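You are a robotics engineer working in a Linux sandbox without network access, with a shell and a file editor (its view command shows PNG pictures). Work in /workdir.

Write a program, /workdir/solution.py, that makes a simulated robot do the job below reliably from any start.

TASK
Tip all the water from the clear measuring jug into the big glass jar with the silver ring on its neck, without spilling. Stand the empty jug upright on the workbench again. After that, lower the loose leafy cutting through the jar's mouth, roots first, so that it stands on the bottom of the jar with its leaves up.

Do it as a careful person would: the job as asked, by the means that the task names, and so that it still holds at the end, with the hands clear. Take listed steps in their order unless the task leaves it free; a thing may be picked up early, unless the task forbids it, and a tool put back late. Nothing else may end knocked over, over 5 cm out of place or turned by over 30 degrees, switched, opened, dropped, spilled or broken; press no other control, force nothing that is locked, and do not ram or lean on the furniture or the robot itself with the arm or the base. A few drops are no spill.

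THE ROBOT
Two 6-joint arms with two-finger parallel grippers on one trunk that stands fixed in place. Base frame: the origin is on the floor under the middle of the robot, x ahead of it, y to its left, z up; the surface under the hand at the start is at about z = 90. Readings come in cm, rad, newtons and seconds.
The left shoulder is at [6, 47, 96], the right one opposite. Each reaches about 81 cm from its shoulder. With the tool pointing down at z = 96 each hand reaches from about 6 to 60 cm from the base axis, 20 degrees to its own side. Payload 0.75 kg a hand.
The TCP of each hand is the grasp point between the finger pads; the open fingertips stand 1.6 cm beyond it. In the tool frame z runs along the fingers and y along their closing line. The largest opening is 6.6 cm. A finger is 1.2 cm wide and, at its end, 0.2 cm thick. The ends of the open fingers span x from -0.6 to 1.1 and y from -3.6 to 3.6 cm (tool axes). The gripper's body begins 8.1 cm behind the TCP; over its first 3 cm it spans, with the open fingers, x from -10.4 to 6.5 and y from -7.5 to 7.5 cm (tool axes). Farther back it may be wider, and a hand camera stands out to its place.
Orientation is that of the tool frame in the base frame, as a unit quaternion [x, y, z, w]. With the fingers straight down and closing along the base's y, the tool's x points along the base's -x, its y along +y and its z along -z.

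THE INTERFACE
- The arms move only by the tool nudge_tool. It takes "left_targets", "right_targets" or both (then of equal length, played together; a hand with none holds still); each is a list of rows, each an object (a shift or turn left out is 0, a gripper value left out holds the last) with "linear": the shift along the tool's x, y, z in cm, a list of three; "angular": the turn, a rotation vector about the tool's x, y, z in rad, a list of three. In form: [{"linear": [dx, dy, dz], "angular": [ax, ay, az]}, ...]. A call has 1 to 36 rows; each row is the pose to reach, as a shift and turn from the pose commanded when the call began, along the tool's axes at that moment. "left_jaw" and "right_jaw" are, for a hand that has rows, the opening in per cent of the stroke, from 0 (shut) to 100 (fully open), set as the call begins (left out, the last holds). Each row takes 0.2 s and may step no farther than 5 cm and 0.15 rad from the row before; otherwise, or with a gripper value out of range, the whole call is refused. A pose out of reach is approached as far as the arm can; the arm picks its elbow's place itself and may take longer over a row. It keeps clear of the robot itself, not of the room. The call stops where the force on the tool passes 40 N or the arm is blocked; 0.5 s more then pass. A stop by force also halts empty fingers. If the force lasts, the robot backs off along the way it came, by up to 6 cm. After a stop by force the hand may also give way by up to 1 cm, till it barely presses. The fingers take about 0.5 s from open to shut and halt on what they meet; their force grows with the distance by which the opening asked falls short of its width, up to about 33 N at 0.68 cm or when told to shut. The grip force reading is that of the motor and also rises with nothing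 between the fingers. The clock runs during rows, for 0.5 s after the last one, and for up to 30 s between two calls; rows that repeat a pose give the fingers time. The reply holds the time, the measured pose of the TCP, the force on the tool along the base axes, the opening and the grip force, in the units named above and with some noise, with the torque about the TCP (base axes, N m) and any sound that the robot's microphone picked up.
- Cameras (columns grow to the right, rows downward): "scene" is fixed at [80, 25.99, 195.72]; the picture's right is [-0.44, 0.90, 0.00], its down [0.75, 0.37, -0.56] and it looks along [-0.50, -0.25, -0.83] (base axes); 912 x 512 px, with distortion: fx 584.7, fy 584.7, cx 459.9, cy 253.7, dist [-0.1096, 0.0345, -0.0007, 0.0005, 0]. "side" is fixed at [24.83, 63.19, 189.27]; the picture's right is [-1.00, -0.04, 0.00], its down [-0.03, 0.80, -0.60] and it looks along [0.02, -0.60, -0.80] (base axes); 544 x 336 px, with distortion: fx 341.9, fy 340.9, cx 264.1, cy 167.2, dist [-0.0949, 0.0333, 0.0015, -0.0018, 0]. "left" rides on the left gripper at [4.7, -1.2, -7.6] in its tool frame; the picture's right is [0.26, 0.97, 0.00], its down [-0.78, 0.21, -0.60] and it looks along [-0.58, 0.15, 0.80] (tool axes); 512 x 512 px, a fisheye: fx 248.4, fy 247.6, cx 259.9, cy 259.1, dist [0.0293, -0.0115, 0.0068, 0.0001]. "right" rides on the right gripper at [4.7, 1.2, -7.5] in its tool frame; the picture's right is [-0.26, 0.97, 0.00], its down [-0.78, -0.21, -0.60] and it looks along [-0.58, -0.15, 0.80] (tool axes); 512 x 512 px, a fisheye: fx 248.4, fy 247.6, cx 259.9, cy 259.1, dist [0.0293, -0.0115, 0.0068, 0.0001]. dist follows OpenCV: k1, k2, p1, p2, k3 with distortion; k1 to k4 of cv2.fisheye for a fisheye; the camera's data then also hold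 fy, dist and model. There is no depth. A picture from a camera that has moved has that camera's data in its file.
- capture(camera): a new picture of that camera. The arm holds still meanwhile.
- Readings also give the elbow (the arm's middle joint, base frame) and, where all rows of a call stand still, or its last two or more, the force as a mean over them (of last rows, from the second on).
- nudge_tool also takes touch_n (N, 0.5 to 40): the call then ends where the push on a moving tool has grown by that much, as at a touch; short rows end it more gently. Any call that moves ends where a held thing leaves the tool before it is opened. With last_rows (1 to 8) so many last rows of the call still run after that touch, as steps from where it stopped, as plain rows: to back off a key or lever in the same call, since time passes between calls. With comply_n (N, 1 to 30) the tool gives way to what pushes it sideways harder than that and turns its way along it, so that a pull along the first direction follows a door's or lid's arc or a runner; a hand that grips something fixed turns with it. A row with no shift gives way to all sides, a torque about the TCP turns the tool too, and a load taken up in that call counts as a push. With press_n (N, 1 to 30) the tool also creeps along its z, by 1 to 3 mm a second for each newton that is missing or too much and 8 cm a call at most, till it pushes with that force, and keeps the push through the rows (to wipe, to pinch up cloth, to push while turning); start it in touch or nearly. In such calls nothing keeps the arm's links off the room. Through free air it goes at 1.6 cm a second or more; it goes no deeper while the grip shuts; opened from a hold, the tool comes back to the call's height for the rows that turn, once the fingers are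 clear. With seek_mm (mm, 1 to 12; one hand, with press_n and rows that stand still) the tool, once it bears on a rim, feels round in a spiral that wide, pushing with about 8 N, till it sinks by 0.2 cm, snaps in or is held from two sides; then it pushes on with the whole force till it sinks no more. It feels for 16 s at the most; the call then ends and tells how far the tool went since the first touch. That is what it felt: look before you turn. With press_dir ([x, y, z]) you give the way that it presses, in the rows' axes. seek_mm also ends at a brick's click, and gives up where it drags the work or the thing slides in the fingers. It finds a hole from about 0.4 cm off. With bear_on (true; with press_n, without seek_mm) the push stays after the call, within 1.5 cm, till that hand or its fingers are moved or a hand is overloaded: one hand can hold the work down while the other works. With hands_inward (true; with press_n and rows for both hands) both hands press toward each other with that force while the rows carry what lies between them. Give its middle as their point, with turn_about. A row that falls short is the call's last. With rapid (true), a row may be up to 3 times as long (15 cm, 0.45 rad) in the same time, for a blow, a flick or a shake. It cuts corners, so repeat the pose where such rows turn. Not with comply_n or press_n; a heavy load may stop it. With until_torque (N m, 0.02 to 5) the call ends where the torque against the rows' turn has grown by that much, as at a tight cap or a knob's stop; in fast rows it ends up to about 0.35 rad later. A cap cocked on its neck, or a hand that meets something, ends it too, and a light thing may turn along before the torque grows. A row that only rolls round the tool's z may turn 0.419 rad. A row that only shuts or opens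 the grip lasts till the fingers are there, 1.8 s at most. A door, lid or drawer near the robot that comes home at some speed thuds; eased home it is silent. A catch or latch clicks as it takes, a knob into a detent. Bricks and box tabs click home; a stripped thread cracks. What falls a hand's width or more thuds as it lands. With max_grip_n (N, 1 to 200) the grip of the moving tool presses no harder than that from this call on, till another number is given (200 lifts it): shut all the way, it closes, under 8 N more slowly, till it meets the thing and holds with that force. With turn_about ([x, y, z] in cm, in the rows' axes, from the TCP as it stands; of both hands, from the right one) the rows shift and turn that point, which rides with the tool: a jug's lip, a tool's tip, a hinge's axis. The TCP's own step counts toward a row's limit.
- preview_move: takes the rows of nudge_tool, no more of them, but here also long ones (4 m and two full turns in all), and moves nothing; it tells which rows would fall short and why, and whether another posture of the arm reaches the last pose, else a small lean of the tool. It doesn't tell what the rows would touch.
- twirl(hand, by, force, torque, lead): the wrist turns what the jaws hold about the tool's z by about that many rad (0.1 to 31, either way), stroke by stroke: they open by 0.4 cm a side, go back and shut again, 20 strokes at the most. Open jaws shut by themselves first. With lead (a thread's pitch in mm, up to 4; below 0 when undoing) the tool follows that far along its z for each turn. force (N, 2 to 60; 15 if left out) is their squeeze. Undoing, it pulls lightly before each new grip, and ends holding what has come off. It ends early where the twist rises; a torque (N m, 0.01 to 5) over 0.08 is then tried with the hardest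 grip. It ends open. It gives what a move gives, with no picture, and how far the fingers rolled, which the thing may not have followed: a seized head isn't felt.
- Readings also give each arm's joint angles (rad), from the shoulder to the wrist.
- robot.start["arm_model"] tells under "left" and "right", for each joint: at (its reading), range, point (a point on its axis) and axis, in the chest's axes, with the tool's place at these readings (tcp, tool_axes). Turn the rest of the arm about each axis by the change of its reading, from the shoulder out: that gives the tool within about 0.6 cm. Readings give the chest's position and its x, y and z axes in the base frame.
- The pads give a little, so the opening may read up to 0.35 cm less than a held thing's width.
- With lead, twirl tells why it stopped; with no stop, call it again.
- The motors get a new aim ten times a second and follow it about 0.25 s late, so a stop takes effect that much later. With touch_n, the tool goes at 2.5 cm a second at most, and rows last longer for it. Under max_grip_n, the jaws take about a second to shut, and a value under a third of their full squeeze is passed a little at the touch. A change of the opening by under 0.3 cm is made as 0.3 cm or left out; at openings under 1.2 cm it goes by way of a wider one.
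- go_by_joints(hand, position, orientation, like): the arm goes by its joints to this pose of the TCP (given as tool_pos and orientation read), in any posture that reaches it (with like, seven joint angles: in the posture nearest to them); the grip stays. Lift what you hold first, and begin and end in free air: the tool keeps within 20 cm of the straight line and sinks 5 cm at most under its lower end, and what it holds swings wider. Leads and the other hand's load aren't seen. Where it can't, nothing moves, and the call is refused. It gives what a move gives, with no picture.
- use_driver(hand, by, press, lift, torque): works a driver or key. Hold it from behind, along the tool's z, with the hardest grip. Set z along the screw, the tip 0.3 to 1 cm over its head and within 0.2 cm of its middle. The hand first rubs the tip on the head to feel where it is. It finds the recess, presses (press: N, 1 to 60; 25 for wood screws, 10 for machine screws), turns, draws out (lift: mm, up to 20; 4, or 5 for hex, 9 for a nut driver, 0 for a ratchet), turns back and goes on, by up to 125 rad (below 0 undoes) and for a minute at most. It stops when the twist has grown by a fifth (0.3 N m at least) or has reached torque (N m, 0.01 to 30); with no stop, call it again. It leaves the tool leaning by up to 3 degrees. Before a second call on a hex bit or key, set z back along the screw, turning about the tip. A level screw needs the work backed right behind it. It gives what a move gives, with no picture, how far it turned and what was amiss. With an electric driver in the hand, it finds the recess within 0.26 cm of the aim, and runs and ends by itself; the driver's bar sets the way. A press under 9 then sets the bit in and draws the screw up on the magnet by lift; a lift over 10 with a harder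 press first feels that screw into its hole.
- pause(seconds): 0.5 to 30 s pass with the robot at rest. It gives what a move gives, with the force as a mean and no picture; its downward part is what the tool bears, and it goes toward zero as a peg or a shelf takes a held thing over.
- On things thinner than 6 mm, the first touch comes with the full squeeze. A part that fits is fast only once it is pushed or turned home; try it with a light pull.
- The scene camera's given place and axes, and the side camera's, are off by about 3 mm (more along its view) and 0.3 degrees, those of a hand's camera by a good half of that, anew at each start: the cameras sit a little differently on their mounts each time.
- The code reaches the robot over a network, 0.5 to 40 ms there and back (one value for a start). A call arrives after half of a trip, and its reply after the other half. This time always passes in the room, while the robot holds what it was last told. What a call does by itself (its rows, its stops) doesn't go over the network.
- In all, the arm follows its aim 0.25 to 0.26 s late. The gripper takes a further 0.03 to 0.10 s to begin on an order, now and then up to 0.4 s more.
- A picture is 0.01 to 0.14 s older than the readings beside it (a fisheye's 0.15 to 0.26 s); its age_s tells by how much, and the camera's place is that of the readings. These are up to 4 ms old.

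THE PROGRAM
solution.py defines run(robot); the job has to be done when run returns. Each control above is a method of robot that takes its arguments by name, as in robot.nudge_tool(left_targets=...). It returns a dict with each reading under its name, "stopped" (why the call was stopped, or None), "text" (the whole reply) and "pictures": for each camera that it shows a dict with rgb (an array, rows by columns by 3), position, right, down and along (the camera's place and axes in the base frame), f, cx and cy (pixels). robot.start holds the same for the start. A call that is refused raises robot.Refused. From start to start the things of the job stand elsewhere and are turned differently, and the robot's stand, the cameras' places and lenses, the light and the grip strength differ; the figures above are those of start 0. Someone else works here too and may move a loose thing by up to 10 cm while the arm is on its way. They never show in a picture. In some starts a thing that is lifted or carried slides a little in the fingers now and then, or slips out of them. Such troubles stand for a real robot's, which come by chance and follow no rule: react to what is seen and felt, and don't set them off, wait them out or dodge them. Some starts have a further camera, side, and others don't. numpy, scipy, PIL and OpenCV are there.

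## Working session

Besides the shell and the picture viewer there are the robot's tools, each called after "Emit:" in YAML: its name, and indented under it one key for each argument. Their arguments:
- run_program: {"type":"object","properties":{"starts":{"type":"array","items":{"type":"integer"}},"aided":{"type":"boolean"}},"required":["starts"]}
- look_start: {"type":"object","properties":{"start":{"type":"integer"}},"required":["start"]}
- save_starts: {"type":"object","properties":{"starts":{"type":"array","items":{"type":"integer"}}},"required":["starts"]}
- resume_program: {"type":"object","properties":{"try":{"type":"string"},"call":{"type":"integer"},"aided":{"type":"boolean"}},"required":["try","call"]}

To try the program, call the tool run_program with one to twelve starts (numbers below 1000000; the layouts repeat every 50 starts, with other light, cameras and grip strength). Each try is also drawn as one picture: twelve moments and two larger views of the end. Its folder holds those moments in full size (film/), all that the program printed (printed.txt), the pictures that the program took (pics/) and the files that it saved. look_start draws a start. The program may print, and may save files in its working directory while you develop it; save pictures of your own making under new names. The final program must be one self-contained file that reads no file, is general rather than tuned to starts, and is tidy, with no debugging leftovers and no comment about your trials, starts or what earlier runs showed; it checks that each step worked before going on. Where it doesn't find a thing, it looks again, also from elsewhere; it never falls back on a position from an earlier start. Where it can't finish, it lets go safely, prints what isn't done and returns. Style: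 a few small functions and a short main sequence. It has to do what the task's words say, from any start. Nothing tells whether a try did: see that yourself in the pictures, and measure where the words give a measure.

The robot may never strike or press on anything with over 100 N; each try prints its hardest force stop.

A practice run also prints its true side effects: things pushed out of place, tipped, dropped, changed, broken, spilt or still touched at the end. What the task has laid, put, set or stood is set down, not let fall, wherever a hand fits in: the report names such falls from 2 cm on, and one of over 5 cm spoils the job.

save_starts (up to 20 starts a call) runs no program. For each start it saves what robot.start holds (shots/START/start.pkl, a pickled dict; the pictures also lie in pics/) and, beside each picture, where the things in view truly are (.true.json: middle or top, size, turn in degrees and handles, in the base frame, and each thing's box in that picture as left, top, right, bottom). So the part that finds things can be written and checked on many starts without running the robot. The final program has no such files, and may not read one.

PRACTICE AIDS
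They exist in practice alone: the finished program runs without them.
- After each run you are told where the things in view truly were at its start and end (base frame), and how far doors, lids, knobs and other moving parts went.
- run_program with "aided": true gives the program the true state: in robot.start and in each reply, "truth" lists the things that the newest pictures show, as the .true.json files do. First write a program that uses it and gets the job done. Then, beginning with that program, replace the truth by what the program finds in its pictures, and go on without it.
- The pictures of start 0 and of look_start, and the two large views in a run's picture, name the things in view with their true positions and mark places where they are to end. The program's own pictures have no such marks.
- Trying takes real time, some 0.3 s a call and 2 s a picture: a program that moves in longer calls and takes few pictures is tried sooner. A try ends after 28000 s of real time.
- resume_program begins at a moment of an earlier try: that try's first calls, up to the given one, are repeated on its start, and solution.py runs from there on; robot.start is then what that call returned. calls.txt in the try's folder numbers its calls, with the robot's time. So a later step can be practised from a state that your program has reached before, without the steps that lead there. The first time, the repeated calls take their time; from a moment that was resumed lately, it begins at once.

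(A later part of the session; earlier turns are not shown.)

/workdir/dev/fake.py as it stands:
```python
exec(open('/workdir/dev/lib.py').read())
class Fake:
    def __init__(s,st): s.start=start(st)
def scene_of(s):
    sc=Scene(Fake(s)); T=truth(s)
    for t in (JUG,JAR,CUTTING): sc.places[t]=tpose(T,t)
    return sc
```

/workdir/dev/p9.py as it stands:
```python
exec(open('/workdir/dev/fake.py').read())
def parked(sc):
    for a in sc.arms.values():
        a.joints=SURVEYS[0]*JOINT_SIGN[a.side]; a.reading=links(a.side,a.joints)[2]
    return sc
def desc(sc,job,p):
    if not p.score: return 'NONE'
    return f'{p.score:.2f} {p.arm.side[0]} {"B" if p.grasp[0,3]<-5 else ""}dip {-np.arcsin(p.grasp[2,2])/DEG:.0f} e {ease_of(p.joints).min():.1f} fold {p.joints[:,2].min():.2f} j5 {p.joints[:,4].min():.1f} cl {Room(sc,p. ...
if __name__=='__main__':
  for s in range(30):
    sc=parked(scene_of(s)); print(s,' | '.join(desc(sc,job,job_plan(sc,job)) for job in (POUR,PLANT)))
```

```bash
cd /workdir && cut -c1-260 runs/015_start10/log.txt | head -60; cat runs/015_start10/printed.txt; cat dev/g1.py dev/t3.py dev/f1.py
```

```text
0 n8 t12 pour>survey jar/s:1.00*1.0 jar/l:0.98*1.0 jar/r:0.60*1.0 ev 5.0 | err [-0.44 -0.4  -0.01  0.35] jar [-0.44 -0.4 ] b [ 0.2  0.3  0.1 -1.   2.  -2.6] [-0.   0.5 -0.  -2.7  0.2 -1.1]
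0 n8 t12 pour>survey jar/s:1.00*1.0 jar/l:0.98*1.0 jar/r:0.59*1.0 jug/s:0.93*1.0 jug/l:0.83*0.9 jug/r:0.16*0.9 ev 2.9 | err [-0.49 -0.09  0.01  1.24] jar [0.24 0.24] b [ 0.4  0.1 -0.2 -1.3  2.7 -4.3] [-0.2  0.5 -0.  -3.  -0.1 -0.1]
0 n8 t12 pour>survey jar/s:1.00*1.0 jar/l:0.98*1.0 jar/r:0.58*1.0 cut/s:0.76*1.0 cut/l:0.87*1.0 cut/r:0.98*1.0 ev 4.5 | err [ 0.48 -0.02 -0.01  0.1 ] jar [-0.21  0.21] b [ 0.2  0.1 -0.2 -1.   2.7 -3.7] [ 0.   0.2 -0.2 -2.9 -0.  -1.2]
  plan jug 0.48 ('left', array([ 9.5 , -0.6 ,  8.61]), 55, -151)
1 n14 t47 pour>fetch>grip jar/s:1.00*1.0 jar/r:0.58*1.0 jug/s:0.84*1.0 jug/l:0.69*0.6 jug/r:0.39*0.9 ev 2.1 | err [-0.18 -0.13  0.01  0.95] jar [-0.17 -0.15] b [ 0.   0.1 -0.5  0.1  2.   0.1] [-0.1  0.3 -0.1 -3.4  0.1 -0.4]
2 n19 t52 pour>fetch>grip jar/s:1.00*1.0 jar/r:0.60*1.0 jug/s:0.83*1.0 jug/l:0.77*0.5 jug/r:0.10*0.8 ev 2.0 | err [-0.34  0.01  0.05  1.15] jar [ 0.09 -0.13] b [ 0.4 -0.3 -0.7  0.9  2.4  3.3] [-0.2  0.5 -0.1 -4.2 -0.1  0.7]
3 n24 t57 pour>fetch>grip jar/s:1.00*1.0 jar/r:0.63*1.0 jug/s:0.82*1.0 jug/l:0.86*0.5 jug/r:0.12*0.8 ev 2.0 | err [-0.16  0.24  0.04  1.18] jar [ 0.14 -0.35] b [ 0.7 -0.5 -1.   2.7  2.   5.6] [-0.2  0.6 -0.1 -4.6 -0.   1.3]
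  !! moved 25 measuring jug [47.9, 29.1, 97.2] -128.0 -> [49.6, 28.8, 97.2] -123.0 tilt 0
  !! moved 26 measuring jug [49.6, 28.8, 97.2] -123.0 -> [49.9, 28.6, 97.2] -123.0 tilt 0
  !! moved 30 measuring jug [49.8, 28.5, 97.3] -123.0 -> [49.8, 28.2, 97.3] -124.0 tilt 1
4 n36 t72 pour>fetch jar/s:0.96*0.8 jar/r:0.63*1.0 jug/s:0.36*0.9 jug/l:0.25*0.3 jug/r:0.47*0.8 ev 0.3 | tilt 11 true [14.33 31.34 13.91] err [1.27 0.35 4.32] was [-0.33  0.26  6.94] rot [ 2. -4. -8.] w 0.85 b [-0.6 -0.5 -1.2  5.1 -0.7  0.5]
  plan jug 0.8 ('left', array([ 9.52, -0.41,  8.12]), 51, -144)
5 n43 t83 pour>fetch jar/s:0.96*0.8 jar/l:0.96*0.2 jar/r:0.89*1.0 jug/s:0.54*0.9 jug/l:0.42*0.3 jug/r:0.27*0.9 ev 0.7 | tilt 11 true [14.21 31.49 14.02] err [1.68 0.69 1.65] was [ 1.31 -0.13  4.41] rot [-7. -3. -4.] w 0.85 b [ 0.   0.4  0.4  0.7 -0.4  0.1]
6 n48 t92 pour>fetch jar/s:1.00*1.0 jar/r:1.00*1.0 jug/s:0.83*1.0 jug/l:0.50*0.3 jug/r:0.83*1.0 ev 2.7 | tilt 4 true [-11.92  18.2   19.49] err [0.52 0.34 0.36] was [ 0.26 -0.22  2.21] rot [-1.  0. -1.] w 0.87 b [-0.   0.3  1.2 -3.2  0.3  2.3]
7 n53 t100 pour>fetch jar/s:1.00*1.0 jar/r:1.00*1.0 jug/s:0.77*0.9 jug/l:0.53*0.3 jug/r:0.59*0.7 ev 2.0 | tilt 10 true [-9.09 -6.64 19.62] err [ 0.24 -0.57 -0.22] was [ 0.78 -0.18  0.71] rot [-0.  1. -5.] w 0.87 b [ 1.1 -0.2  1.   0.3  5.   3.5]
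8 n60 t108 pour jar/s:1.00*1.0 jar/l:0.14*0.4 jar/r:1.00*1.0 jug/s:0.83*1.0 jug/l:0.66*0.3 jug/r:0.80*0.9 ev 2.6 | tilt 23 true [-5.36 -3.39 21.04] err [ 0.11 -0.07 -0.22] was [-0.   -0.5   0.02] rot [-1.  1. -0.] w 0.87 b [ 0.5  0.1  1.  -2.2  3.8  2.2]
9 n67 t116 pour jar/s:1.00*1.0 jar/l:0.22*0.4 jar/r:0.93*1.0 jug/s:0.83*0.9 jug/l:0.66*0.4 jug/r:0.66*1.0 ev 2.3 | tilt 35 true [-3.42 -2.31 21.34] err [ 0.3  -0.11 -0.15] was [ 0.38  0.37 -0.07] rot [-2. -1. -2.] w 0.87 b [ 0.7 -0.1  0.5 -0.5  2.6  3.1]
10 n74 t123 pour jar/s:1.00*1.0 jar/l:0.89*0.6 jar/r:0.89*1.0 jug/s:0.76*0.8 jug/l:0.59*0.4 jug/r:0.70*0.9 ev 1.8 | tilt 45 true [-1.71 -1.25 21.22] err [-0.11  0.33 -0.01] was [ 0.16 -0.05  0.06] rot [-0. -0.  1.] w 0.87 b [ 0.4  0.1  0.5 -3.   1.  -1.2]
11 n81 t132 pour jar/s:1.00*1.0 jar/l:1.00*0.6 jar/r:0.76*1.0 jug/s:0.87*0.7 jug/l:0.61*0.4 jug/r:0.78*0.9 ev 1.6 | tilt 55 true [-0.62 -0.11 21.09] err [ 0.01  0.07 -0.19] was [-0.26 -0.55 -0.45] rot [-2. -0.  0.] w 0.85 b [ 0.5  0.4  0.4 -2.9  3.1 -0.7]
12 n88 t143 pour jar/s:0.97*1.0 jar/l:1.00*0.6 jar/r:0.64*1.0 jug/s:0.79*0.5 jug/l:0.66*0.3 jug/r:0.70*0.9 ev 1.2 | tilt 65 true [-0.3   0.38 21.04] err [ 0.13 -0.19  0.06] was [-0.25 -0.56 -0.73] rot [ 0. -1. -0.] w 0.83 b [ 0.4  0.1  0.2 -1.8  0.3 -2.8]
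13 n95 t153 pour jar/s:0.98*1.0 jar/l:0.00*0.2 jar/r:0.67*1.0 jug/s:0.64*0.5 jug/l:0.84*0.3 jug/r:0.69*0.9 ev 1.1 | tilt 78 true [-0.76  0.21 20.44] err [0.11 0.63 0.15] was [-0.38 -0.5   0.03] rot [-2. -0.  2.] w 0.81 b [ 0.5  0.3  0.3 -2.1  0.1 -1.5]
  !! call 99 nudge_tool pour ['heard: thud', 'stopped in row 8 (left hand): the held thing left the tool; the commanded pose is now the measured one']
  release jug est z 29.03 true -90.5 tilt 114 Fz [4.4, 0.5, -1.1, 4.8, 1.8, 2.6, 1.7]
  !! moved 100 measuring jug [34.1, -24.0, 11.5] 176.0 -> [57.3, -36.1, 4.8] -25.0 tilt 86
  !! call 100 nudge_tool let_go ['heard: thud']
14 n107 t172 let_go jar/s:0.94*0.7 jar/l:1.00*0.4 jar/r:0.96*1.0 ev 3.5 | err [ 0.09 -0.03  0.01  0.13] jar [ 0.09 -0.03] b [ 0.6  0.5  0.3 -2.7  1.  -3. ] [ 0.2 -0.1 -0.2  1.7 -0.2  0.4]
14 n107 t172 let_go jar/s:0.93*0.7 jar/l:1.00*0.4 jar/r:0.97*1.0 cut/s:0.73*1.0 cut/l:0.96*1.0 cut/r:0.47*0.3 ev 2.9 | err [ 0.12 -0.17 -0.03 -0.99] jar [-0.03 -0.08] b [ 0.9  0.5  0.3 -2.7  1.7 -2.3] [ 0.2 -0.  -0.1  2.3 -0.4 -1. ]
15 n114 t215 pour>survey jar/s:1.00*1.0 jar/l:0.99*1.0 jar/r:0.76*1.0 ev 5.4 | err [-0.19  0.04 -0.    1.43] jar [-0.19  0.04] b [ 0.6  0.4  0.2 -1.4  2.  -2.5] [ 0.1  0.6 -0.1 -2.1  0.1 -0.9]
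15 n114 t215 pour>survey jar/s:1.00*1.0 jar/l:0.99*1.0 jar/r:0.75*1.0 cut/s:0.78*1.0 cut/l:0.82*0.5 cut/r:0.99*1.0 ev 3.7 | err [ 0.52 -0.12 -0.04 -0.79] jar [-0.11  0.26] b [ 0.4  0.2  0.1 -1.3  2.4 -3.4] [ 0.   0.3 -0.1 -2.5 -0.  -0.9]
18 n130 t283 let_go jar/s:1.00*1.0 jar/l:1.00*0.8 jar/r:0.97*0.6 ev 4.4 | err [-0.11  0.07  0.01  1.31] jar [-0.11  0.07] b [-0.3  0.4 -0.  -1.9 -1.  -3.5] [ 0.6 -0.1 -0.1 -0.6  2.8  2.1]
18 n130 t283 let_go jar/s:1.00*1.0 jar/l:1.00*0.9 jar/r:0.97*0.5 cut/s:0.74*1.0 cut/l:1.00*0.7 cut/r:0.93*1.0 ev 3.7 | err [ 0.32  0.01 -0.04 -0.1 ] jar [-0.19  0.18] b [-0.3  0.3 -0.1 -1.8 -0.9 -4.2] [ 0.5 -0.4  0.   0.1  2.2 -0.8]
19 n136 t320 pour>survey jar/s:1.00*1.0 jar/l:1.00*1.0 jar/r:0.73*1.0 ev 5.4 | err [-0.24 -0.56 -0.01  0.95] jar [-0.24 -0.56] b [ 0.1  0.3  0.  -0.7  2.1 -3.2] [ 0.1  0.2 -0.  -2.7  0.3 -1.3]
19 n136 t320 pour>survey jar/s:1.00*1.0 jar/l:1.00*1.0 jar/r:0.71*1.0 cut/s:0.75*1.0 cut/l:0.72*1.0 cut/r:0.97*1.0 ev 4.1 | err [ 0.42 -0.07 -0.01 -0.02] jar [-0.14  0.16] b [ 0.1  0.2 -0.  -1.4  2.8 -3.3] [ 0.1  0.1 -0.1 -3.  -0.  -1.2]
22 n152 t400 let_go jar/s:1.00*1.0 jar/l:1.00*0.8 jar/r:0.97*0.6 ev 4.4 | err [ 0.09  0.39  0.01 -0.32] jar [0.09 0.39] b [-0.5  0.4 -0.1 -2.2 -0.8 -4.1] [ 0.5 -0.2 -0.1 -0.8  2.5  1.4]
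22 n152 t400 let_go jar/s:1.00*1.0 jar/l:1.00*0.9 jar/r:0.96*0.5 cut/s:0.73*1.0 cut/l:1.00*0.7 cut/r:0.93*1.0 ev 3.7 | err [ 0.32 -0.07 -0.04  0.01] jar [-0.12  0.22] b [-0.4  0.3 -0.1 -1.9 -0.8 -4.1] [ 0.5 -0.5  0.  -0.   2.2 -0.9]
23 n158 t436 pour>survey jar/s:1.00*1.0 jar/l:1.00*1.0 jar/r:0.76*1.0 ev 5.4 | err [-0.19 -0.53 -0.01  0.63] jar [-0.19 -0.53] b [ 0.1  0.2  0.  -0.8  2.2 -3.1] [ 0.   0.2 -0.  -3.   0.2 -0.8]
23 n158 t436 pour>survey jar/s:1.00*1.0 jar/l:1.00*1.0 jar/r:0.75*1.0 cut/s:0.75*1.0 cut/l:0.71*0.9 cut/r:0.96*1.0 ev 4.0 | err [ 0.38 -0.12 -0.    0.35] jar [-0.08  0.17] b [ 0.2  0.1  0.  -1.4  2.7 -3.5] [ 0.1  0.  -0.2 -2.9 -0.  -1.1]
26 n174 t518 let_go jar/s:1.00*1.0 jar/l:1.00*0.8 jar/r:1.00*0.5 ev 4.5 | err [ 0.03  0.3   0.01 -0.31] jar [0.03 0.3 ] b [-0.4  0.4 -0.1 -2.2 -0.8 -3.9] [ 0.5 -0.3 -0.1 -0.7  2.6  1.2]
26 n174 t518 let_go jar/s:1.00*1.0 jar/l:0.97*0.9 jar/r:1.00*0.5 cut/s:0.75*1.0 cut/l:1.00*0.7 cut/r:0.94*1.0 ev 3.8 | err [ 0.26 -0.1  -0.05 -0.38] jar [-0.07  0.21] b [-0.4  0.3 -0.2 -2.1 -0.8 -4. ] [ 0.4 -0.5 -0.  -0.   2.2 -0.8]
end 176 t 553.6 real 1528 [([57.3, -36.1, 4.8], -25.0, 86), ([39.8, 5.3, 98.7], 172.0, 0), ([39.6, -33.4, 103.9], 103.0, 0)]
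pour: the left arm was stopped: stopped in row 8 (left hand): the held thing left the tool; the commanded pose is now the measured one
pour: the jug is not to be found
pour: the jug is not to be found
pour: the jug is not to be found
Not done: pour, stand jug, plant
exec(open('/workdir/dev/snap.py').read())
runs=sorted(f.split('/')[-2] for a in sys.argv[1:] for f in _g.glob(f'/workdir/runs/{a}*/snaps.pkl'))
for run in runs:
    S=snaps(run); L=pickle.load(open(f'/workdir/runs/{run}/log.pkl','rb'))
    for name in 'jug','cutting':
        H=[(a,s,k) for s in S for k,a in s['arms'].items() if a['held']==name]
        if len(H)<4: continue
        side=H[-1][2]; f=lambda a:(lambda g:'(%.1f %.1f %.1f d%.0f w%.2f)'%(g[0,3],g[1,3]*(-np.sign(g[1,2]) if name=='jug' else 1),g[2,3],-np.arcsin(g[2,2])/DEG,a['opening']))(inv(a['hold']))
        odd=[(n,r[side+'_grip_width'],r[side+'_gripper_force']) for n,(k,a,r) in enumerate(L,1) if H[0][1]['n']-7<n<H[-1][1]['n'] and side+'_gripper_force' in r and r[side+'_gripper_force']<15 and r[side+'_grip_width']<2.5]
        if name=='jug' or odd: print(run[4:],name,*[f(H[i][0]) for i in (0,2,len(H)//2,-2,-1)],L[H[1][1]['n']-3][2].get(side+'_gripper_force'),odd[:4])
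exec(open('/workdir/dev/snap.py').read())
for run in sorted(f.split('/')[-2] for a in sys.argv[1:] for f in _g.glob(f'/workdir/runs/{a}*/snaps.pkl')):
    H=[a for s in snaps(run) for a in s['arms'].values() if a['held']=='cutting']
    if H:
        f=lambda g:'%s az %.0f dip %.0f roll %.0f'%(g[:3,3].round(1),wrap(np.arctan2(g[1,2],g[0,2])-201*DEG)/DEG,-np.arcsin(g[2,2])/DEG,np.arcsin(g[2,1])/DEG)
        print(run,f(inv(H[0]['hold'])),'|',f(inv(H[-1]['hold'])))
exec(open('/workdir/dev/snap.py').read())
run,side,a,b=sys.argv[1],sys.argv[2],int(sys.argv[3]),int(sys.argv[4])
L=pickle.load(open(f'/workdir/runs/{run}/log.pkl','rb'))
for n,(k,arg,r) in enumerate(L,1):
    if a<=n<=b and k!='capture':
        j=np.delete(r[side+'_joint angles'],2)*JOINT_SIGN[side]
        print(n,k,[x for x in arg],len(arg.get(side+'_targets',[])),'t',r['t'],np.array(r[side+'_tool_pos']),'F',np.array(r[side+'_ft_force']),'M',np.array(r[side+'_moment']),'j',j,'e %.2f'%ease_of(j),'w',r[side+'_grip_width'],r[side+'_gripper_force'])
```

```bash
cd /workdir && python dev/g1.py 2>&1 | cut -c1-220 | head -60; python dev/p9.py 2>&1 | cut -c1-200
```

```text
0 0.10 l dip 55 e 0.2 fold 0.88 j5 0.8 cl 6.1 | 0.22 r Bdip 5 e 0.7 fold 1.22 j5 0.5 cl 4.6
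1 0.13 l dip 5 e 0.2 fold 0.78 j5 0.4 cl 2.9 | 0.29 r dip 2 e 0.8 fold 1.14 j5 0.5 cl 1.5
2 0.84 l dip 15 e 0.9 fold 1.20 j5 0.5 cl 4.4 | 0.41 r dip 12 e 0.7 fold 1.07 j5 0.5 cl 2.0
3 0.42 l dip 35 e 0.7 fold 1.09 j5 0.6 cl 5.8 | 0.45 r dip 12 e 0.8 fold 1.12 j5 0.5 cl 2.3
4 0.70 l dip 35 e 0.8 fold 1.13 j5 0.6 cl 7.3 | 0.48 r dip 12 e 0.8 fold 1.11 j5 0.5 cl 2.1
5 0.93 l dip 15 e 1.0 fold 1.21 j5 0.7 cl 4.4 | 0.49 r dip 12 e 0.8 fold 1.15 j5 0.5 cl 2.0
6 0.29 l dip 45 e 0.6 fold 1.05 j5 0.8 cl 1.8 | 0.65 r dip 12 e 1.0 fold 1.20 j5 0.5 cl 2.1
7 0.78 l dip 5 e 1.0 fold 1.21 j5 0.6 cl 2.9 | 0.23 r Bdip 20 e 0.8 fold 1.13 j5 0.5 cl 4.6
8 0.33 l dip 45 e 0.4 fold 0.96 j5 0.7 cl 6.8 | 0.66 r dip 22 e 1.0 fold 1.20 j5 0.8 cl 2.6
9 0.72 l dip 35 e 0.9 fold 1.16 j5 0.5 cl 7.1 | 0.06 l Bdip 35 e 0.2 fold 0.80 j5 0.7 cl 4.6
10 0.44 l dip 55 e 0.8 fold 1.12 j5 0.6 cl 6.4 | 0.09 r dip 2 e 0.4 fold 0.92 j5 0.5 cl 1.2
11 0.70 l dip 35 e 0.8 fold 1.47 j5 0.5 cl 5.7 | 0.36 r dip 12 e 0.6 fold 1.04 j5 0.4 cl 2.2
12 0.40 l dip 5 e 0.5 fold 1.11 j5 0.4 cl 2.9 | 0.30 r dip 2 e 0.9 fold 1.17 j5 0.5 cl 1.6
13 0.64 l dip 35 e 1.0 fold 1.35 j5 0.5 cl 6.6 | 0.19 r Bdip 5 e 0.7 fold 1.19 j5 0.7 cl 4.7
14 0.52 l dip 55 e 0.9 fold 1.26 j5 0.7 cl 6.4 | 0.27 r Bdip 20 e 0.9 fold 1.21 j5 0.5 cl 4.6
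15 0.48 l dip 35 e 0.5 fold 1.09 j5 0.4 cl 4.0 | 0.25 r dip 12 e 0.4 fold 0.97 j5 0.4 cl 2.2
16 0.64 r dip 35 e 0.9 fold 1.21 j5 0.5 cl 2.1 | 0.74 r dip 22 e 1.0 fold 1.22 j5 0.9 cl 2.6
17 0.83 l dip 35 e 1.0 fold 1.60 j5 0.5 cl 3.5 | 0.28 r dip 12 e 0.5 fold 0.99 j5 0.4 cl 2.0
18 0.55 l dip 55 e 1.3 fold 1.29 j5 0.6 cl 6.4 | 0.37 r dip 12 e 0.5 fold 1.02 j5 0.4 cl 2.0
19 0.39 l dip 35 e 0.5 fold 0.99 j5 0.5 cl 4.1 | 0.17 r Bdip 20 e 0.6 fold 1.07 j5 0.4 cl 4.6
20 0.68 l dip 25 e 0.7 fold 1.08 j5 0.7 cl 5.8 | 0.18 r dip 2 e 0.5 fold 1.02 j5 0.5 cl 1.6
21 0.91 l dip 15 e 1.2 fold 1.26 j5 0.7 cl 4.4 | 0.30 r Bdip -10 e 1.0 fold 1.62 j5 0.5 cl 4.7
22 0.75 l dip 5 e 1.0 fold 1.19 j5 0.6 cl 2.9 | 0.36 r dip 12 e 0.7 fold 1.08 j5 0.4 cl 2.0
23 0.71 l dip 45 e 1.0 fold 1.19 j5 0.7 cl 2.4 | 0.62 r dip 12 e 1.0 fold 1.25 j5 0.5 cl 2.0
24 0.62 l dip 25 e 0.6 fold 1.14 j5 0.6 cl 5.2 | 0.10 r dip 2 e 0.3 fold 0.90 j5 0.4 cl 1.5
25 0.76 l dip 5 e 1.3 fold 1.29 j5 0.8 cl 2.9 | 0.49 r dip 12 e 1.0 fold 1.20 j5 0.5 cl 2.0
26 NONE | 0.04 r dip 2 e 0.1 fold 0.73 j5 0.3 cl 1.5
27 0.78 l dip 45 e 1.0 fold 1.27 j5 0.6 cl 6.8 | 0.57 r dip 12 e 0.9 fold 1.16 j5 0.5 cl 2.0
28 0.84 l dip 35 e 1.1 fold 1.45 j5 0.5 cl 5.2 | 0.17 r dip 12 e 0.3 fold 0.88 j5 0.3 cl 2.0
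29 NONE | 0.58 r dip 12 e 0.8 fold 1.14 j5 0.5 cl 2.1
```

```bash
cd /workdir && python dev/g1.py 014 015 2>&1 | cut -c1-260; python dev/t3.py 014 015; python dev/f1.py 015_start10 left 24 100 | cut -c1-200
```

```text
start0 jug (9.4 0.2 8.4 d55 w0.96) (9.7 0.9 7.8 d54 w0.96) (9.9 0.9 8.8 d53 w0.96) (9.9 0.6 9.1 d54 w0.92) (9.9 0.5 9.0 d52 w0.92) None []
start1 jug (9.4 0.3 9.9 d5 w0.82) (9.6 -0.1 9.7 d6 w0.82) (9.5 -0.1 9.8 d3 w0.82) (9.5 -0.2 10.1 d4 w0.79) (9.5 -0.5 10.1 d4 w0.79) None []
start29 jug (9.5 0.4 9.4 d35 w0.90) (9.8 0.1 9.6 d33 w0.87) (9.9 0.2 9.9 d25 w0.81) (10.0 -0.1 9.5 d26 w0.62) (9.9 -0.3 9.8 d24 w0.62) None []
start6 jug (9.5 0.1 8.8 d45 w0.95) (9.6 0.6 8.8 d46 w0.93) (9.6 1.3 8.8 d46 w0.93) (9.8 1.3 8.6 d45 w0.93) (9.6 1.2 8.5 d43 w0.90) None []
start9 jug (9.6 0.4 8.9 d45 w0.94) (9.6 0.6 8.9 d45 w0.94) (9.7 -0.1 8.6 d43 w0.94) (9.8 -0.4 8.5 d46 w0.88) (9.7 -0.4 8.5 d44 w0.91) None []
start10 jug (9.5 0.3 8.6 d54 w0.85) (9.7 0.5 8.9 d42 w0.87) (10.3 1.3 10.9 d42 w0.87) (10.0 1.7 11.4 d38 w0.83) (10.0 2.2 12.0 d36 w0.81) None [(32, 1.45, 0.8)]
start11 jug (9.4 0.3 8.7 d45 w0.95) (9.6 0.1 8.6 d47 w0.95) (9.6 -0.1 8.7 d48 w0.95) (9.5 -0.4 8.9 d48 w0.92) (9.5 -0.6 9.0 d47 w0.92) None []
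start12 jug (9.3 0.3 9.8 d5 w0.61) (9.5 0.4 10.4 d8 w0.61) (9.6 0.3 10.4 d9 w0.61) (9.5 0.1 10.2 d7 w0.59) (9.4 -0.3 10.1 d8 w0.59) None []
start13 jug (9.6 0.3 9.2 d35 w0.81) (9.5 -0.0 9.1 d35 w0.81) (9.5 0.2 9.3 d33 w0.81) (9.5 -0.3 9.2 d33 w0.78) (9.5 -0.4 9.0 d35 w0.78) None []
start14 jug (9.6 0.4 8.4 d55 w0.95) (9.3 1.2 8.6 d55 w0.95) (9.3 1.0 8.7 d56 w0.95) (9.4 0.9 8.7 d57 w0.92) (9.5 0.7 8.5 d59 w0.94) None []
start2 jug (9.5 0.3 9.8 d15 w0.83) (9.6 -0.2 9.9 d18 w0.83) (9.8 0.2 10.7 d15 w0.83) (9.6 -0.0 10.1 d20 w0.79) (9.6 -0.2 10.0 d20 w0.79) None []
start26 jug (9.5 0.2 9.5 d25 w0.83) (9.8 0.2 9.5 d26 w0.83) (9.8 -0.4 9.7 d25 w0.63) (9.8 -0.5 9.9 d23 w0.62) (9.8 -0.1 10.2 d24 w0.62) None []
start3 jug (9.3 0.3 9.4 d35 w0.82) (9.6 -0.2 9.1 d35 w0.82) (9.6 0.4 9.0 d31 w0.82) (9.6 0.2 9.5 d31 w0.80) (9.6 -0.2 9.3 d31 w0.63) None []
start4 jug (9.5 0.2 9.3 d35 w0.95) (9.7 0.5 9.2 d36 w0.95) (9.8 0.4 9.0 d38 w0.95) (9.6 0.7 9.1 d32 w0.92) (9.7 0.7 9.4 d33 w0.92) None []
start5 jug (9.6 0.2 9.6 d15 w0.81) (9.8 -0.4 9.8 d14 w0.82) (9.8 -0.8 9.6 d14 w0.82) (9.7 -1.0 9.9 d20 w0.79) (9.8 -0.7 9.7 d19 w0.79) None []
start7 jug (9.3 0.2 9.7 d5 w0.62) (9.5 0.1 9.4 d5 w0.62) (9.8 -0.5 10.4 d3 w0.50) (9.7 -0.8 10.5 d4 w0.50) (9.6 -0.8 10.6 d3 w0.38) None []
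start8 jug (9.4 0.3 9.1 d45 w0.95) (9.5 0.5 9.2 d52 w0.95) (9.7 0.2 8.8 d46 w0.95) (9.5 0.4 8.8 d44 w0.93) (9.5 0.2 9.2 d44 w0.93) None []
014_start0 [-8.6 -2.7 20.3] az 168 dip 5 roll 0 | [-8.7 -2.6 20.1] az 169 dip 2 roll 1
014_start1 [-0.3 -0.3 21.2] az -60 dip 12 roll -1 | [-0.3 -0.6 20.9] az -62 dip 12 roll -7
014_start29 [-0.4 -0.8 21. ] az 0 dip 12 roll 0 | [-0.1 -0.6 21. ] az 9 dip 17 roll -1
014_start6 [-0.5 -0.7 21. ] az -15 dip 12 roll 0 | [-0.4 -0.9 20.6] az 7 dip 15 roll -3
014_start9 [-8.6 -2.5 20.4] az 168 dip -10 roll -0 | [-8.9 -2.7 20.8] az 163 dip -9 roll 8
015_start11 [-0.4 -0.3 21.4] az -60 dip 12 roll -1 | [-0.3 -0.3 21.5] az -66 dip 16 roll -7
015_start12 [-0.1 -0.3 21.3] az -75 dip 2 roll -1 | [-0.2 -0.3 21. ] az -72 dip 5 roll -7
015_start13 [-8.6 -2.6 20.5] az 168 dip 6 roll 0 | [-8.8 -2.6 20.6] az 167 dip 6 roll 1
015_start14 [-8.7 -2.7 20.4] az 168 dip 20 roll 0 | [-9.  -2.7 20.5] az 168 dip 1 roll 1
015_start2 [-0.3 -0.9 20.8] az 15 dip 12 roll -0 | [-0.6 -1.2 21.2] az 14 dip 12 roll -1
015_start26 [-0.2 -0.1 21.1] az -90 dip 2 roll -0 | [-0.5 -0.  20.8] az -83 dip 7 roll -7
015_start3 [-0.1 -0.2 21.1] az -90 dip 11 roll -1 | [-0.5  0.5 21. ] az -94 dip 13 roll -6
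015_start4 [-0.5 -0.5 21.2] az -45 dip 12 roll -1 | [-0.5 -0.6 21. ] az -40 dip 14 roll -6
015_start5 [-0.4 -0.7 21.1] az 15 dip 12 roll -0 | [-0.6 -0.8 21.1] az 9 dip 13 roll -6
015_start8 [-0.2 -0.9 21.1] az 60 dip 22 roll 1 | [ 0.1 -0.4 20.8] az 47 dip 21 roll 3
25 nudge_tool ['left_targets'] 5 t 60.2 [44.31 23.02 98.22] F [-11.2   8.9   6.1] M [0.65 0.19 0.17] j [-0.56 -0.01  1.99  0.01  0.51 -0.03] e 1.04 w 3.1 0.0
26 nudge_tool ['left_targets'] 3 t 61.4 [44.52 22.8  98.26] F [-11.6   7.5   7.2] M [ 0.57 -0.46  0.3 ] j [-0.56 -0.    1.98  0.01  0.51 -0.04] e 1.04 w 3.1 0.1
27 nudge_tool ['left_targets'] 3 t 62.5 [44.53 22.78 98.26] F [-4.   4.4 11.7] M [ 0.74 -0.18  0.23] j [-0.56 -0.    1.98  0.01  0.51 -0.04] e 1.04 w 3.1 0.0
28 nudge_tool ['left_targets'] 3 t 63.7 [44.49 22.7  98.26] F [-1.6  2.7 17. ] M [ 1.08 -0.43  0.35] j [-0.56 -0.    1.98  0.01  0.51 -0.04] e 1.04 w 3.1 0.0
29 nudge_tool ['left_targets'] 3 t 64.8 [44.36 22.62 98.26] F [ 0.8  1.3 16.5] M [ 1.04 -0.63  0.26] j [-0.56 -0.01  1.99 -0.    0.51 -0.02] e 1.03 w 3.1 0.0
30 nudge_tool ['left_targets', 'left_jaw'] 5 t 66.5 [44.33 22.62 98.24] F [ 3.3 -0.8 16.3] M [ 1.07 -0.14  0.03] j [-0.56 -0.01  1.99 -0.01  0.51 -0.02] e 1.03 w 0.92 27.3
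31 nudge_tool ['left_targets'] 6 t 68.3 [ 43.41  22.76 100.47] F [  0.6  -1.  -13.7] M [-0.38 -0.27 -0.03] j [-0.57 -0.02  1.89 -0.02  0.71 -0.05] e 1.84 w 0.92 26.9
32 nudge_tool ['left_targets'] 9 t 70.6 [ 44.12  22.81 104.63] F [ 1.8 -4.2 -6.5] M [ 0.1   0.25 -0.06] j [-0.56 -0.08  1.85 -0.01  0.71 -0.01] e 1.86 w 1.45 0.8
33 pause ['seconds'] 0 t 71.6 [ 44.14  22.87 104.74] F [ 4.2 -2.8 -5.3] M [-0.02  0.22 -0.04] j [-0.56 -0.08  1.85 -0.02  0.71 -0.  ] e 1.86 w 0.85 26.7
37 nudge_tool ['right_targets', 'right_jaw'] 0 t 75.3 [ 44.18  22.87 104.83] F [ 2.7 -1.7 -5.6] M [-0.15  0.23  0.01] j [-0.56 -0.08  1.85 -0.02  0.71 -0.  ] e 1.86 w 0.85 26.8
38 nudge_tool ['right_targets'] 0 t 78.9 [ 44.18  22.88 104.95] F [ 3.7 -3.  -4. ] M [-0.1   0.25 -0.03] j [-0.56 -0.08  1.85 -0.02  0.71 -0.  ] e 1.86 w 0.85 26.9
39 nudge_tool ['right_targets'] 0 t 82.4 [ 44.2   22.85 105.01] F [ 3.4 -2.  -4.4] M [-0.15  0.19 -0.03] j [-0.56 -0.09  1.85 -0.02  0.71 -0.  ] e 1.86 w 0.85 26.9
40 pause ['seconds'] 0 t 83.4 [ 44.2   22.85 105.03] F [ 4.1 -1.8 -3.8] M [-0.15  0.25 -0.04] j [-0.56 -0.09  1.85 -0.02  0.71 -0.  ] e 1.86 w 0.85 26.6
44 nudge_tool ['left_targets'] 23 t 91.2 [ 14.95  12.35 107.45] F [ 4.  11.1 -8.3] M [-0.36  0.44 -0.33] j [-1.7  -0.29  2.06  0.85  1.1  -1.19] e 3.38 w 0.87 26.9
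45 pause ['seconds'] 0 t 92.2 [ 14.94  12.32 107.48] F [ 3.7  9.5 -8. ] M [-0.37  0.45 -0.32] j [-1.7  -0.29  2.06  0.85  1.1  -1.19] e 3.38 w 0.87 27.1
49 nudge_tool ['left_targets'] 18 t 98.6 [ 16.01 -10.11 109.74] F [-1.4 21.3 -9.6] M [0.11 0.12 0.19] j [-1.55  0.34  1.19  0.56  0.98 -0.74] e 0.97 w 0.87 27.2
50 pause ['seconds'] 0 t 99.6 [ 16.01 -10.14 109.78] F [-2.1 20.1 -7.8] M [0.1  0.18 0.2 ] j [-1.55  0.34  1.19  0.56  0.98 -0.74] e 0.97 w 0.87 27.4
54 nudge_tool ['left_targets'] 7 t 103.7 [ 18.65  -9.19 110.84] F [  0.4 -25.5   4.5] M [0.29 0.16 0.24] j [-1.48  0.31  1.19  0.48  0.97 -0.71] e 0.98 w 0.87 26.7
55 nudge_tool ['left_targets'] 6 t 105.4 [ 19.42  -7.67 114.13] F [  1.2 -24.6   6.3] M [0.38 0.22 0.22] j [-1.45  0.23  1.21  0.41  0.95 -0.69] e 1.04 w 0.87 26.7
56 nudge_tool ['left_targets'] 4 t 106.8 [ 20.37  -7.08 115.22] F [  2.  -19.3   3.1] M [0.16 0.17 0.1 ] j [-1.4   0.21  1.22  0.31  0.93 -0.65] e 1.05 w 0.87 26.9
57 pause ['seconds'] 0 t 107.9 [ 20.37  -7.06 115.24] F [  1.5 -10.4  -1.8] M [-0.12  0.11  0.04] j [-1.4   0.21  1.22  0.31  0.93 -0.65] e 1.05 w 0.87 27.7
61 nudge_tool ['left_targets'] 5 t 111.9 [ 20.8   -5.9  116.91] F [  2.5 -21.2   7.8] M [0.35 0.23 0.14] j [-1.35  0.13  1.3   0.19  0.83 -0.55] e 1.31 w 0.87 26.4
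62 nudge_tool ['left_targets'] 4 t 113.2 [ 21.63  -5.04 118.11] F [  3.8 -20.1   5.5] M [0.19 0.17 0.04] j [-1.31  0.1   1.3   0.11  0.82 -0.51] e 1.32 w 0.87 26.9
63 nudge_tool ['left_targets'] 4 t 114.6 [ 22.78  -4.24 119.08] F [  3.3 -13.4  -0.5] M [-0.09  0.1   0.07] j [-1.24  0.08  1.31 -0.04  0.82 -0.43] e 1.33 w 0.87 27.4
64 pause ['seconds'] 0 t 115.6 [ 22.77  -4.22 119.1 ] F [  3.3 -13.7   0.3] M [-0.07  0.11  0.05] j [-1.24  0.08  1.31 -0.04  0.82 -0.43] e 1.33 w 0.87 26.9
68 nudge_tool ['left_targets'] 4 t 119.2 [ 23.81  -3.93 120.37] F [ -1.7   4.3 -12.5] M [-0.35  0.07 -0.02] j [-1.22  0.08  1.28 -0.04  0.82 -0.48] e 1.24 w 0.87 27.2
69 nudge_tool ['left_targets'] 4 t 120.5 [ 25.22  -3.41 120.8 ] F [ -1.5   0.  -12.9] M [-0.42 -0.09  0.13] j [-1.17  0.08  1.27 -0.15  0.83 -0.43] e 1.22 w 0.87 27.0
70 nudge_tool ['left_targets'] 4 t 121.8 [ 26.07  -2.71 121.84] F [ -0.6  -2.9 -11.4] M [-0.35 -0.12  0.17] j [-1.11  0.07  1.26 -0.27  0.84 -0.38] e 1.19 w 0.87 26.9
71 pause ['seconds'] 0 t 122.8 [ 26.06  -2.68 121.9 ] F [ -0.3  -3.5 -11.6] M [-0.39 -0.1   0.16] j [-1.11  0.07  1.26 -0.27  0.84 -0.38] e 1.18 w 0.87 26.9
75 nudge_tool ['left_targets'] 5 t 126.6 [ 27.13  -1.28 123.42] F [ 10.  -18.9   8.8] M [ 0.49  0.22 -0.14] j [-1.03  0.03  1.31 -0.46  0.82 -0.24] e 1.33 w 0.87 27.2
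76 nudge_tool ['left_targets'] 8 t 128.7 [ 28.04  -0.77 123.57] F [  6.4 -12.9   2.5] M [-0.25 -0.16  0.29] j [-0.99  0.02  1.32 -0.56  0.81 -0.2 ] e 1.38 w 0.87 27.2
77 nudge_tool ['left_targets'] 8 t 130.8 [ 28.78  -0.17 123.99] F [  7.2 -13.8   2.4] M [-0.2  -0.17  0.27] j [-0.95  0.02  1.33 -0.65  0.83 -0.17] e 1.41 w 0.85 27.0
78 pause ['seconds'] 0 t 131.8 [ 28.79  -0.14 123.99] F [  8.2 -14.    1.8] M [-0.21 -0.18  0.31] j [-0.95  0.02  1.33 -0.65  0.83 -0.17] e 1.41 w 0.85 27.0
82 nudge_tool ['left_targets'] 13 t 137.2 [ 29.48   0.45 124.64] F [ 10.5 -14.4   6.8] M [ 0.43  0.13 -0.35] j [-0.91 -0.    1.39 -0.82  0.78 -0.1 ] e 1.63 w 0.85 27.1
83 nudge_tool ['left_targets'] 9 t 139.5 [ 30.61   1.19 125.47] F [ 5.5 -9.3  0.3] M [-0.11 -0.21  0.38] j [-0.86 -0.    1.4  -0.94  0.79 -0.05] e 1.65 w 0.83 26.7
84 nudge_tool ['left_targets'] 8 t 141.7 [ 31.22   1.8  125.92] F [  7.7 -10.4   3.3] M [-0.07 -0.25  0.36] j [-0.82 -0.01  1.41 -1.02  0.81 -0.03] e 1.68 w 0.83 27.0
85 pause ['seconds'] 0 t 142.7 [ 31.21   1.82 125.91] F [ 7.1 -9.7  4.1] M [-0.09 -0.21  0.35] j [-0.82 -0.01  1.41 -1.02  0.81 -0.03] e 1.68 w 0.83 27.0
89 nudge_tool ['left_targets'] 15 t 148.2 [ 32.07   2.76 125.85] F [ 8.7 -9.5  4.4] M [ 0.15 -0.1   0.06] j [-0.76 -0.01  1.48 -1.25  0.84  0.08] e 1.94 w 0.83 27.3
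90 nudge_tool ['left_targets'] 8 t 150.3 [ 32.93   3.53 126.49] F [ 2.2 -4.8  0.5] M [ 0.13 -0.14  0.45] j [-0.73 -0.01  1.49 -1.33  0.86  0.09] e 1.98 w 0.81 26.6
91 nudge_tool ['left_targets'] 8 t 152.4 [ 33.56   4.32 127.16] F [-5.6  2.6 -1.1] M [ 0.13 -0.18  0.44] j [-0.69 -0.01  1.49 -1.4   0.89  0.09] e 2.00 w 0.81 26.7
92 pause ['seconds'] 0 t 153.4 [ 33.57   4.31 127.13] F [-6.8  1.8 -2.5] M [ 0.1  -0.18  0.43] j [-0.69 -0.01  1.49 -1.4   0.89  0.09] e 2.00 w 0.81 27.5
96 nudge_tool ['left_targets'] 14 t 158.6 [ 34.73   4.35 127.08] F [ 0.9 -0.1  4.8] M [ 0.2  -0.17 -0.45] j [-0.68  0.01  1.55 -1.59  0.86  0.18] e 2.24 w 0.81 26.8
97 nudge_tool ['left_targets'] 8 t 160.7 [ 36.04   5.01 126.92] F [-3.2 -1.1  1.8] M [ 0.23 -0.08  0.45] j [-0.64  0.02  1.55 -1.65  0.89  0.17] e 2.26 w 0.81 27.0
98 nudge_tool ['left_targets'] 8 t 162.9 [ 36.74   5.79 127.13] F [-2.1 -2.3  2.6] M [ 0.25 -0.04  0.45] j [-0.62  0.03  1.56 -1.71  0.92  0.17] e 2.31 w 0.81 27.2
99 nudge_tool ['left_targets'] 8 t 165.4 [ 37.94   6.61 127.4 ] F [ 2.1 -1.1  1.7] M [ 0.09 -0.03 -0.08] j [-0.59  0.04  1.57 -1.78  0.95  0.16] e 2.32 w 0.0 21.4
100 nudge_tool ['left_targets', 'left_jaw'] 5 t 167.1 [ 37.94   6.6  127.41] F [1.4 0.9 0.4] M [-0.05 -0.01 -0.21] j [-0.59  0.04  1.57 -1.78  0.95  0.16] e 2.32 w 3.1 0.0
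```

```bash
cd /workdir && grep -v "pour" runs/015_start14/log.txt | cut -c1-250 | tail -32; cat runs/015_start14/printed.txt; ls runs/015_start14 runs/015_start14/film | head -40
```

```text
23 n169 t270 plant>fetch jar/s:1.00*1.0 jar/l:1.00*1.0 jar/r:0.88*0.5 cut/s:0.96*0.9 cut/l:0.70*0.7 cut/r:0.98*0.7 ev 3.2 | tilt 1 true [  2.51 -11.13  16.16] err [ 0.14 -0.09 -0.19] was [ 0.23 -0.52 -0.58] rot [-0. -0. -1.] w 0.18 b [ 0.7  0.1 -0.4 
24 n174 t275 plant>fetch jar/s:0.96*1.0 jar/l:0.95*1.0 cut/s:0.92*1.0 cut/l:0.97*0.7 cut/r:0.99*0.7 ev 3.4 | tilt 1 true [ 0.02  0.17 19.87] err [ 0.1  -0.07 -0.02] was [ 0.1  -0.22 -0.46] rot [-1. -0.  0.] w 0.18 b [ 0.4  0.2 -0.5 -2.6  1.3  1.1]
25 n181 t280 plant jar/s:1.00*1.0 jar/l:0.97*1.0 jar/r:0.00*0.2 cut/s:0.97*0.9 cut/l:0.98*0.8 cut/r:1.00*0.8 ev 3.6 | tilt 1 true [-0.3  -0.24 18.53] err [ 0.12  0.01 -0.11] was [0.26 0.07 0.07] rot [-0. -0.  0.] w 0.18 b [ 0.5  0.2 -0.5 -2.8  1.8  1
  !! moved 184 big mason jar [33.1, 6.1, 98.7] -49.0 -> [33.4, 6.2, 98.8] -49.0 tilt 2
  !! moved 185 big mason jar [33.4, 6.2, 98.8] -49.0 -> [34.6, 7.4, 99.3] -49.0 tilt 13
26 n189 t288 plant jar/s:0.96*1.0 jar/l:0.81*0.9 jar/r:0.57*1.0 cut/s:0.96*0.9 cut/l:0.99*0.9 cut/r:1.00*0.7 ev 3.7 | tilt 15 true [ 1.86  1.98 17.23] err [-1.12 -1.28 -0.91] was [-4.44 -4.29 -3.05] rot [-0.  1. -0.] w 0.18 b [ 1.1  0.  -0.3 -1.9  0.
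27 n193 t290 let_go jar/s:0.96*1.0 jar/l:0.97*0.9 jar/r:0.57*1.0 cut/s:0.94*0.9 cut/l:0.96*0.9 cut/r:1.00*0.6 ev 3.6 | tilt 15 true [ 1.74  1.99 17.24] err [-1.06 -1.3  -0.96] was [-1.32 -1.73 -0.99] rot [-0. -0. -1.] w 0.18 b [ 1.  -0.   0.1 -1.8  0
  !! moved 194 big mason jar [34.6, 7.5, 99.3] -49.0 -> [33.1, 6.1, 98.7] -48.0 tilt 0
28 n202 t316 let_go>set_down jar/s:1.00*1.0 jar/l:1.00*1.0 jar/r:0.80*0.3 cut/s:0.91*0.9 cut/l:0.86*0.9 cut/r:1.00*0.7 ev 3.6 | tilt 7 true [  3.8  -27.14   1.86] err [ 0.15  0.07 -0.15] was [2.52 0.09 0.62] rot [-0. -0. -2.] w 0.18 b [ 0.8  0.4  0.1
  release cutting est z 0.02 true -0.09999999999999432 tilt 1 Fz [8.7, 6.3, 5.7, 6.5, 5.1, 5.3, 7.6, 3.1, 8.7, 10.8]
29 n218 t334 let_go jar/s:1.00*1.0 jar/l:1.00*1.0 jar/r:0.85*0.5 ev 4.4 | err [-0.16  0.6   0.02 -5.63] jar [-0.16  0.6 ] b [-0.1  0.2 -0.6 -1.4  0.4 -1.9] [ 0.4 -0.1  0.2 -0.5 -1.3  0.1]
29 n218 t334 let_go jar/s:1.00*1.0 jar/l:1.00*1.0 jar/r:0.61*0.8 cut/s:0.89*1.0 cut/l:0.85*1.0 cut/r:0.98*0.9 ev 4.3 | err [ 0.19  0.59 -0.01 -0.22] jar [0.03 0.37] b [-0.2  0.2 -0.6 -1.   0.9 -1.1] [ 1.1  0.4 -0.1 -2.2  3.6  1.5]
30 n225 t367 plant>survey jar/s:1.00*1.0 jar/l:1.00*1.0 jar/r:0.89*1.0 ev 5.6 | err [ 0.05  0.22 -0.02  0.24] jar [0.05 0.22] b [-0.2 -0.2 -0.4  1.3  0.5 -1.5] [-0.7  0.3 -0.3 -1.8 -4.6 -2.1]
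30 n225 t367 plant>survey jar/s:1.00*1.0 jar/l:1.00*1.0 jar/r:0.89*1.0 cut/s:0.87*1.0 cut/l:0.72*1.0 cut/r:1.00*0.7 ev 3.5 | err [-0.01  0.58 -0.02  0.02] jar [-0.14  0.28] b [ 0.1 -0.2 -0.   1.9 -0.4 -1.7] [-0.8  0.4 -0.4 -1.8 -4.6 -2.3]
  plan cutting 0.28 ('right', array([-9.  , -2.65, 20.4 ]), 5, 23)
31 n232 t398 plant>fetch>grip jar/s:1.00*1.0 jar/l:1.00*1.0 jar/r:0.95*0.4 cut/s:0.88*1.0 cut/l:0.68*1.0 cut/r:1.00*1.0 ev 4.0 | err [-0.03  0.83  0.04  0.1 ] jar [-0.14  0.42] b [ 0.3 -0.2  0.2  1.8 -0.6 -1.5] [ 1.  -0.3 -0.4  1.4  4.3  1.2]
32 n238 t403 plant>fetch>grip jar/s:1.00*1.0 jar/l:1.00*1.0 jar/r:0.00*0.2 cut/s:0.89*1.0 cut/l:0.70*1.0 cut/r:1.00*0.8 ev 3.9 | err [ 0.05  0.83 -0.01 -0.16] jar [-0.14  0.52] b [ 0.4 -0.2  0.2  1.5 -0.7 -1.4] [ 1.3 -0.4 -0.4  1.9  5.1  1.2]
33 n243 t407 plant>fetch>grip jar/s:1.00*1.0 jar/l:1.00*1.0 jar/r:0.00*0.1 cut/s:0.89*1.0 cut/l:0.66*1.0 cut/r:1.00*0.8 ev 3.7 | err [ 0.02  0.89 -0.01 -0.07] jar [-0.16  0.56] b [ 0.4 -0.2  0.2  1.6 -0.7 -1.4] [ 1.2 -0.5 -0.4  1.9  4.7  1.5]
34 n250 t414 plant>fetch jar/s:1.00*1.0 jar/l:0.99*1.0 cut/s:0.87*0.9 cut/l:0.72*0.9 cut/r:0.97*0.6 ev 3.2 | tilt 1 true [  6.1  -26.52   5.36] err [ 0.3  -0.12 -0.26] was [ 0.33 -0.56 -0.08] rot [-0. -0. -2.] w 0.18 b [ 1.2 -0.5 -0.3  2.2  4.5  2.6]
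  plan cutting 0.99 ('right', array([-8.73, -2.64, 20.45]), 5, 23)
35 n257 t424 plant>fetch jar/s:1.00*1.0 jar/l:1.00*1.0 cut/s:0.84*0.9 cut/l:0.82*1.0 cut/r:0.97*0.6 ev 3.3 | tilt 0 true [  6.43 -26.5    5.8 ] err [ 0.06 -0.15 -0.23] was [-0.    0.29 -0.28] rot [ 0.  0. -2.] w 0.18 b [ 1.1 -0.7 -0.4  2.2  4.4  2. ]
36 n262 t430 plant>fetch jar/s:1.00*1.0 jar/l:1.00*1.0 cut/s:0.95*0.9 cut/l:0.81*0.8 cut/r:0.97*0.6 ev 3.3 | tilt 1 true [  2.6  -11.39  15.14] err [ 0.13 -0.11 -0.18] was [ 0.32 -0.48 -0.18] rot [-0. -0. -2.] w 0.18 b [ 1.1 -0.6 -0.3  1.7  4.4  2.4]
37 n267 t434 plant>fetch jar/s:0.90*1.0 jar/l:0.97*1.0 cut/s:0.94*1.0 cut/l:0.66*0.7 cut/r:0.97*0.6 ev 2.9 | tilt 1 true [ 0.09  0.36 19.67] err [-0.02 -0.04 -0.08] was [-0.13 -0.25 -0.43] rot [-0.  0. -2.] w 0.18 b [ 0.8 -0.3 -0.3  0.3  3.7  1.6]
38 n276 t443 plant jar/s:0.99*1.0 jar/l:0.98*1.0 cut/s:0.93*1.0 cut/l:0.71*0.8 cut/r:0.97*0.6 ev 3.1 | tilt 4 true [-0.92 -0.91 18.3 ] err [ 0.14  0.11 -0.09] was [0.99 0.95 0.58] rot [ 0. -1. -2.] w 0.18 b [ 0.8 -0.4 -0.3  0.3  4.3  1.8]
39 n282 t447 plant jar/s:0.98*1.0 jar/l:0.98*1.0 cut/s:0.95*0.9 cut/l:0.69*0.8 cut/r:0.97*0.6 ev 3.1 | tilt 1 true [ 0.21 -0.36 18.67] err [-0.02  0.12 -0.07] was [-0.18  0.31  0.03] rot [ 1.  0. -1.] w 0.18 b [ 0.8 -0.5 -0.3  0.8  4.   1.9]
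  !! call 284 nudge_tool plant ['heard: thud', 'stopped in row 5 (right hand): the held thing left the tool; the commanded pose is now the measured one']
  release cutting est z 16.42 true 0.4000000000000057 tilt 0 Fz [0.7, 1.0, 7.7, -0.3, 3.2, 0.0]
40 n292 t459 let_go jar/s:1.00*1.0 jar/l:1.00*1.0 ev 4.0 | err [ 0.2   0.36 -0.01  0.12] jar [0.2  0.36] b [-0.   0.  -0.4 -0.6  0.2 -1.9]
40 n292 t459 let_go jar/s:0.98*1.0 jar/l:1.00*1.0 cut/s:0.78*1.0 cut/l:0.68*1.0 ev 2.7 | err [ 0.11  0.21 -0.35 -0.12] jar [0.15 0.37] b [ 0.   0.1 -0.4 -0.7 -0.1 -0.9]
41 n299 t501 plant>survey jar/s:1.00*1.0 jar/l:0.98*1.0 jar/r:0.84*1.0 ev 5.4 | err [ 0.28  0.01 -0.02  1.8 ] jar [0.28 0.01] b [-0.2 -0.2 -0.1  1.1  0.1 -1.6] [-0.9  0.1 -0.4 -1.9 -4.4 -1.8]
41 n299 t501 plant>survey jar/s:1.00*1.0 jar/l:0.97*1.0 jar/r:0.82*1.0 cut/s:0.77*1.0 cut/l:0.65*1.0 cut/r:0.64*0.9 ev 3.7 | err [ 0.05  0.   -0.29 -0.89] jar [-0.03  0.22] b [-0.1 -0.1  0.1  1.4 -0.  -1.1] [-0.9  0.1 -0.3 -1.  -4.5 -3.2]
end 299 t 501.4 real 1253 [([31.7, 37.0, 97.2], 77.0, 0), ([33.1, 6.1, 98.7], -48.0, 0), ([27.9, 5.4, 104.3], -12.0, 0)]
plant: the jar has moved
plant: the right arm was stopped: stopped in row 5 (right hand): the held thing left the tool; the commanded pose is now the measured one
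runs/015_start14:
calls.txt
film
film.png
log.pkl
log.txt
pics
printed.txt
snaps.pkl
solution.py

runs/015_start14/film:
00_0s.png
01_60s.png
02_90s.png
03_119s.png
04_167s.png
05_238s.png
06_290s.png
07_334s.png
08_398s.png
09_424s.png
10_447s.png
11_502s.png
```

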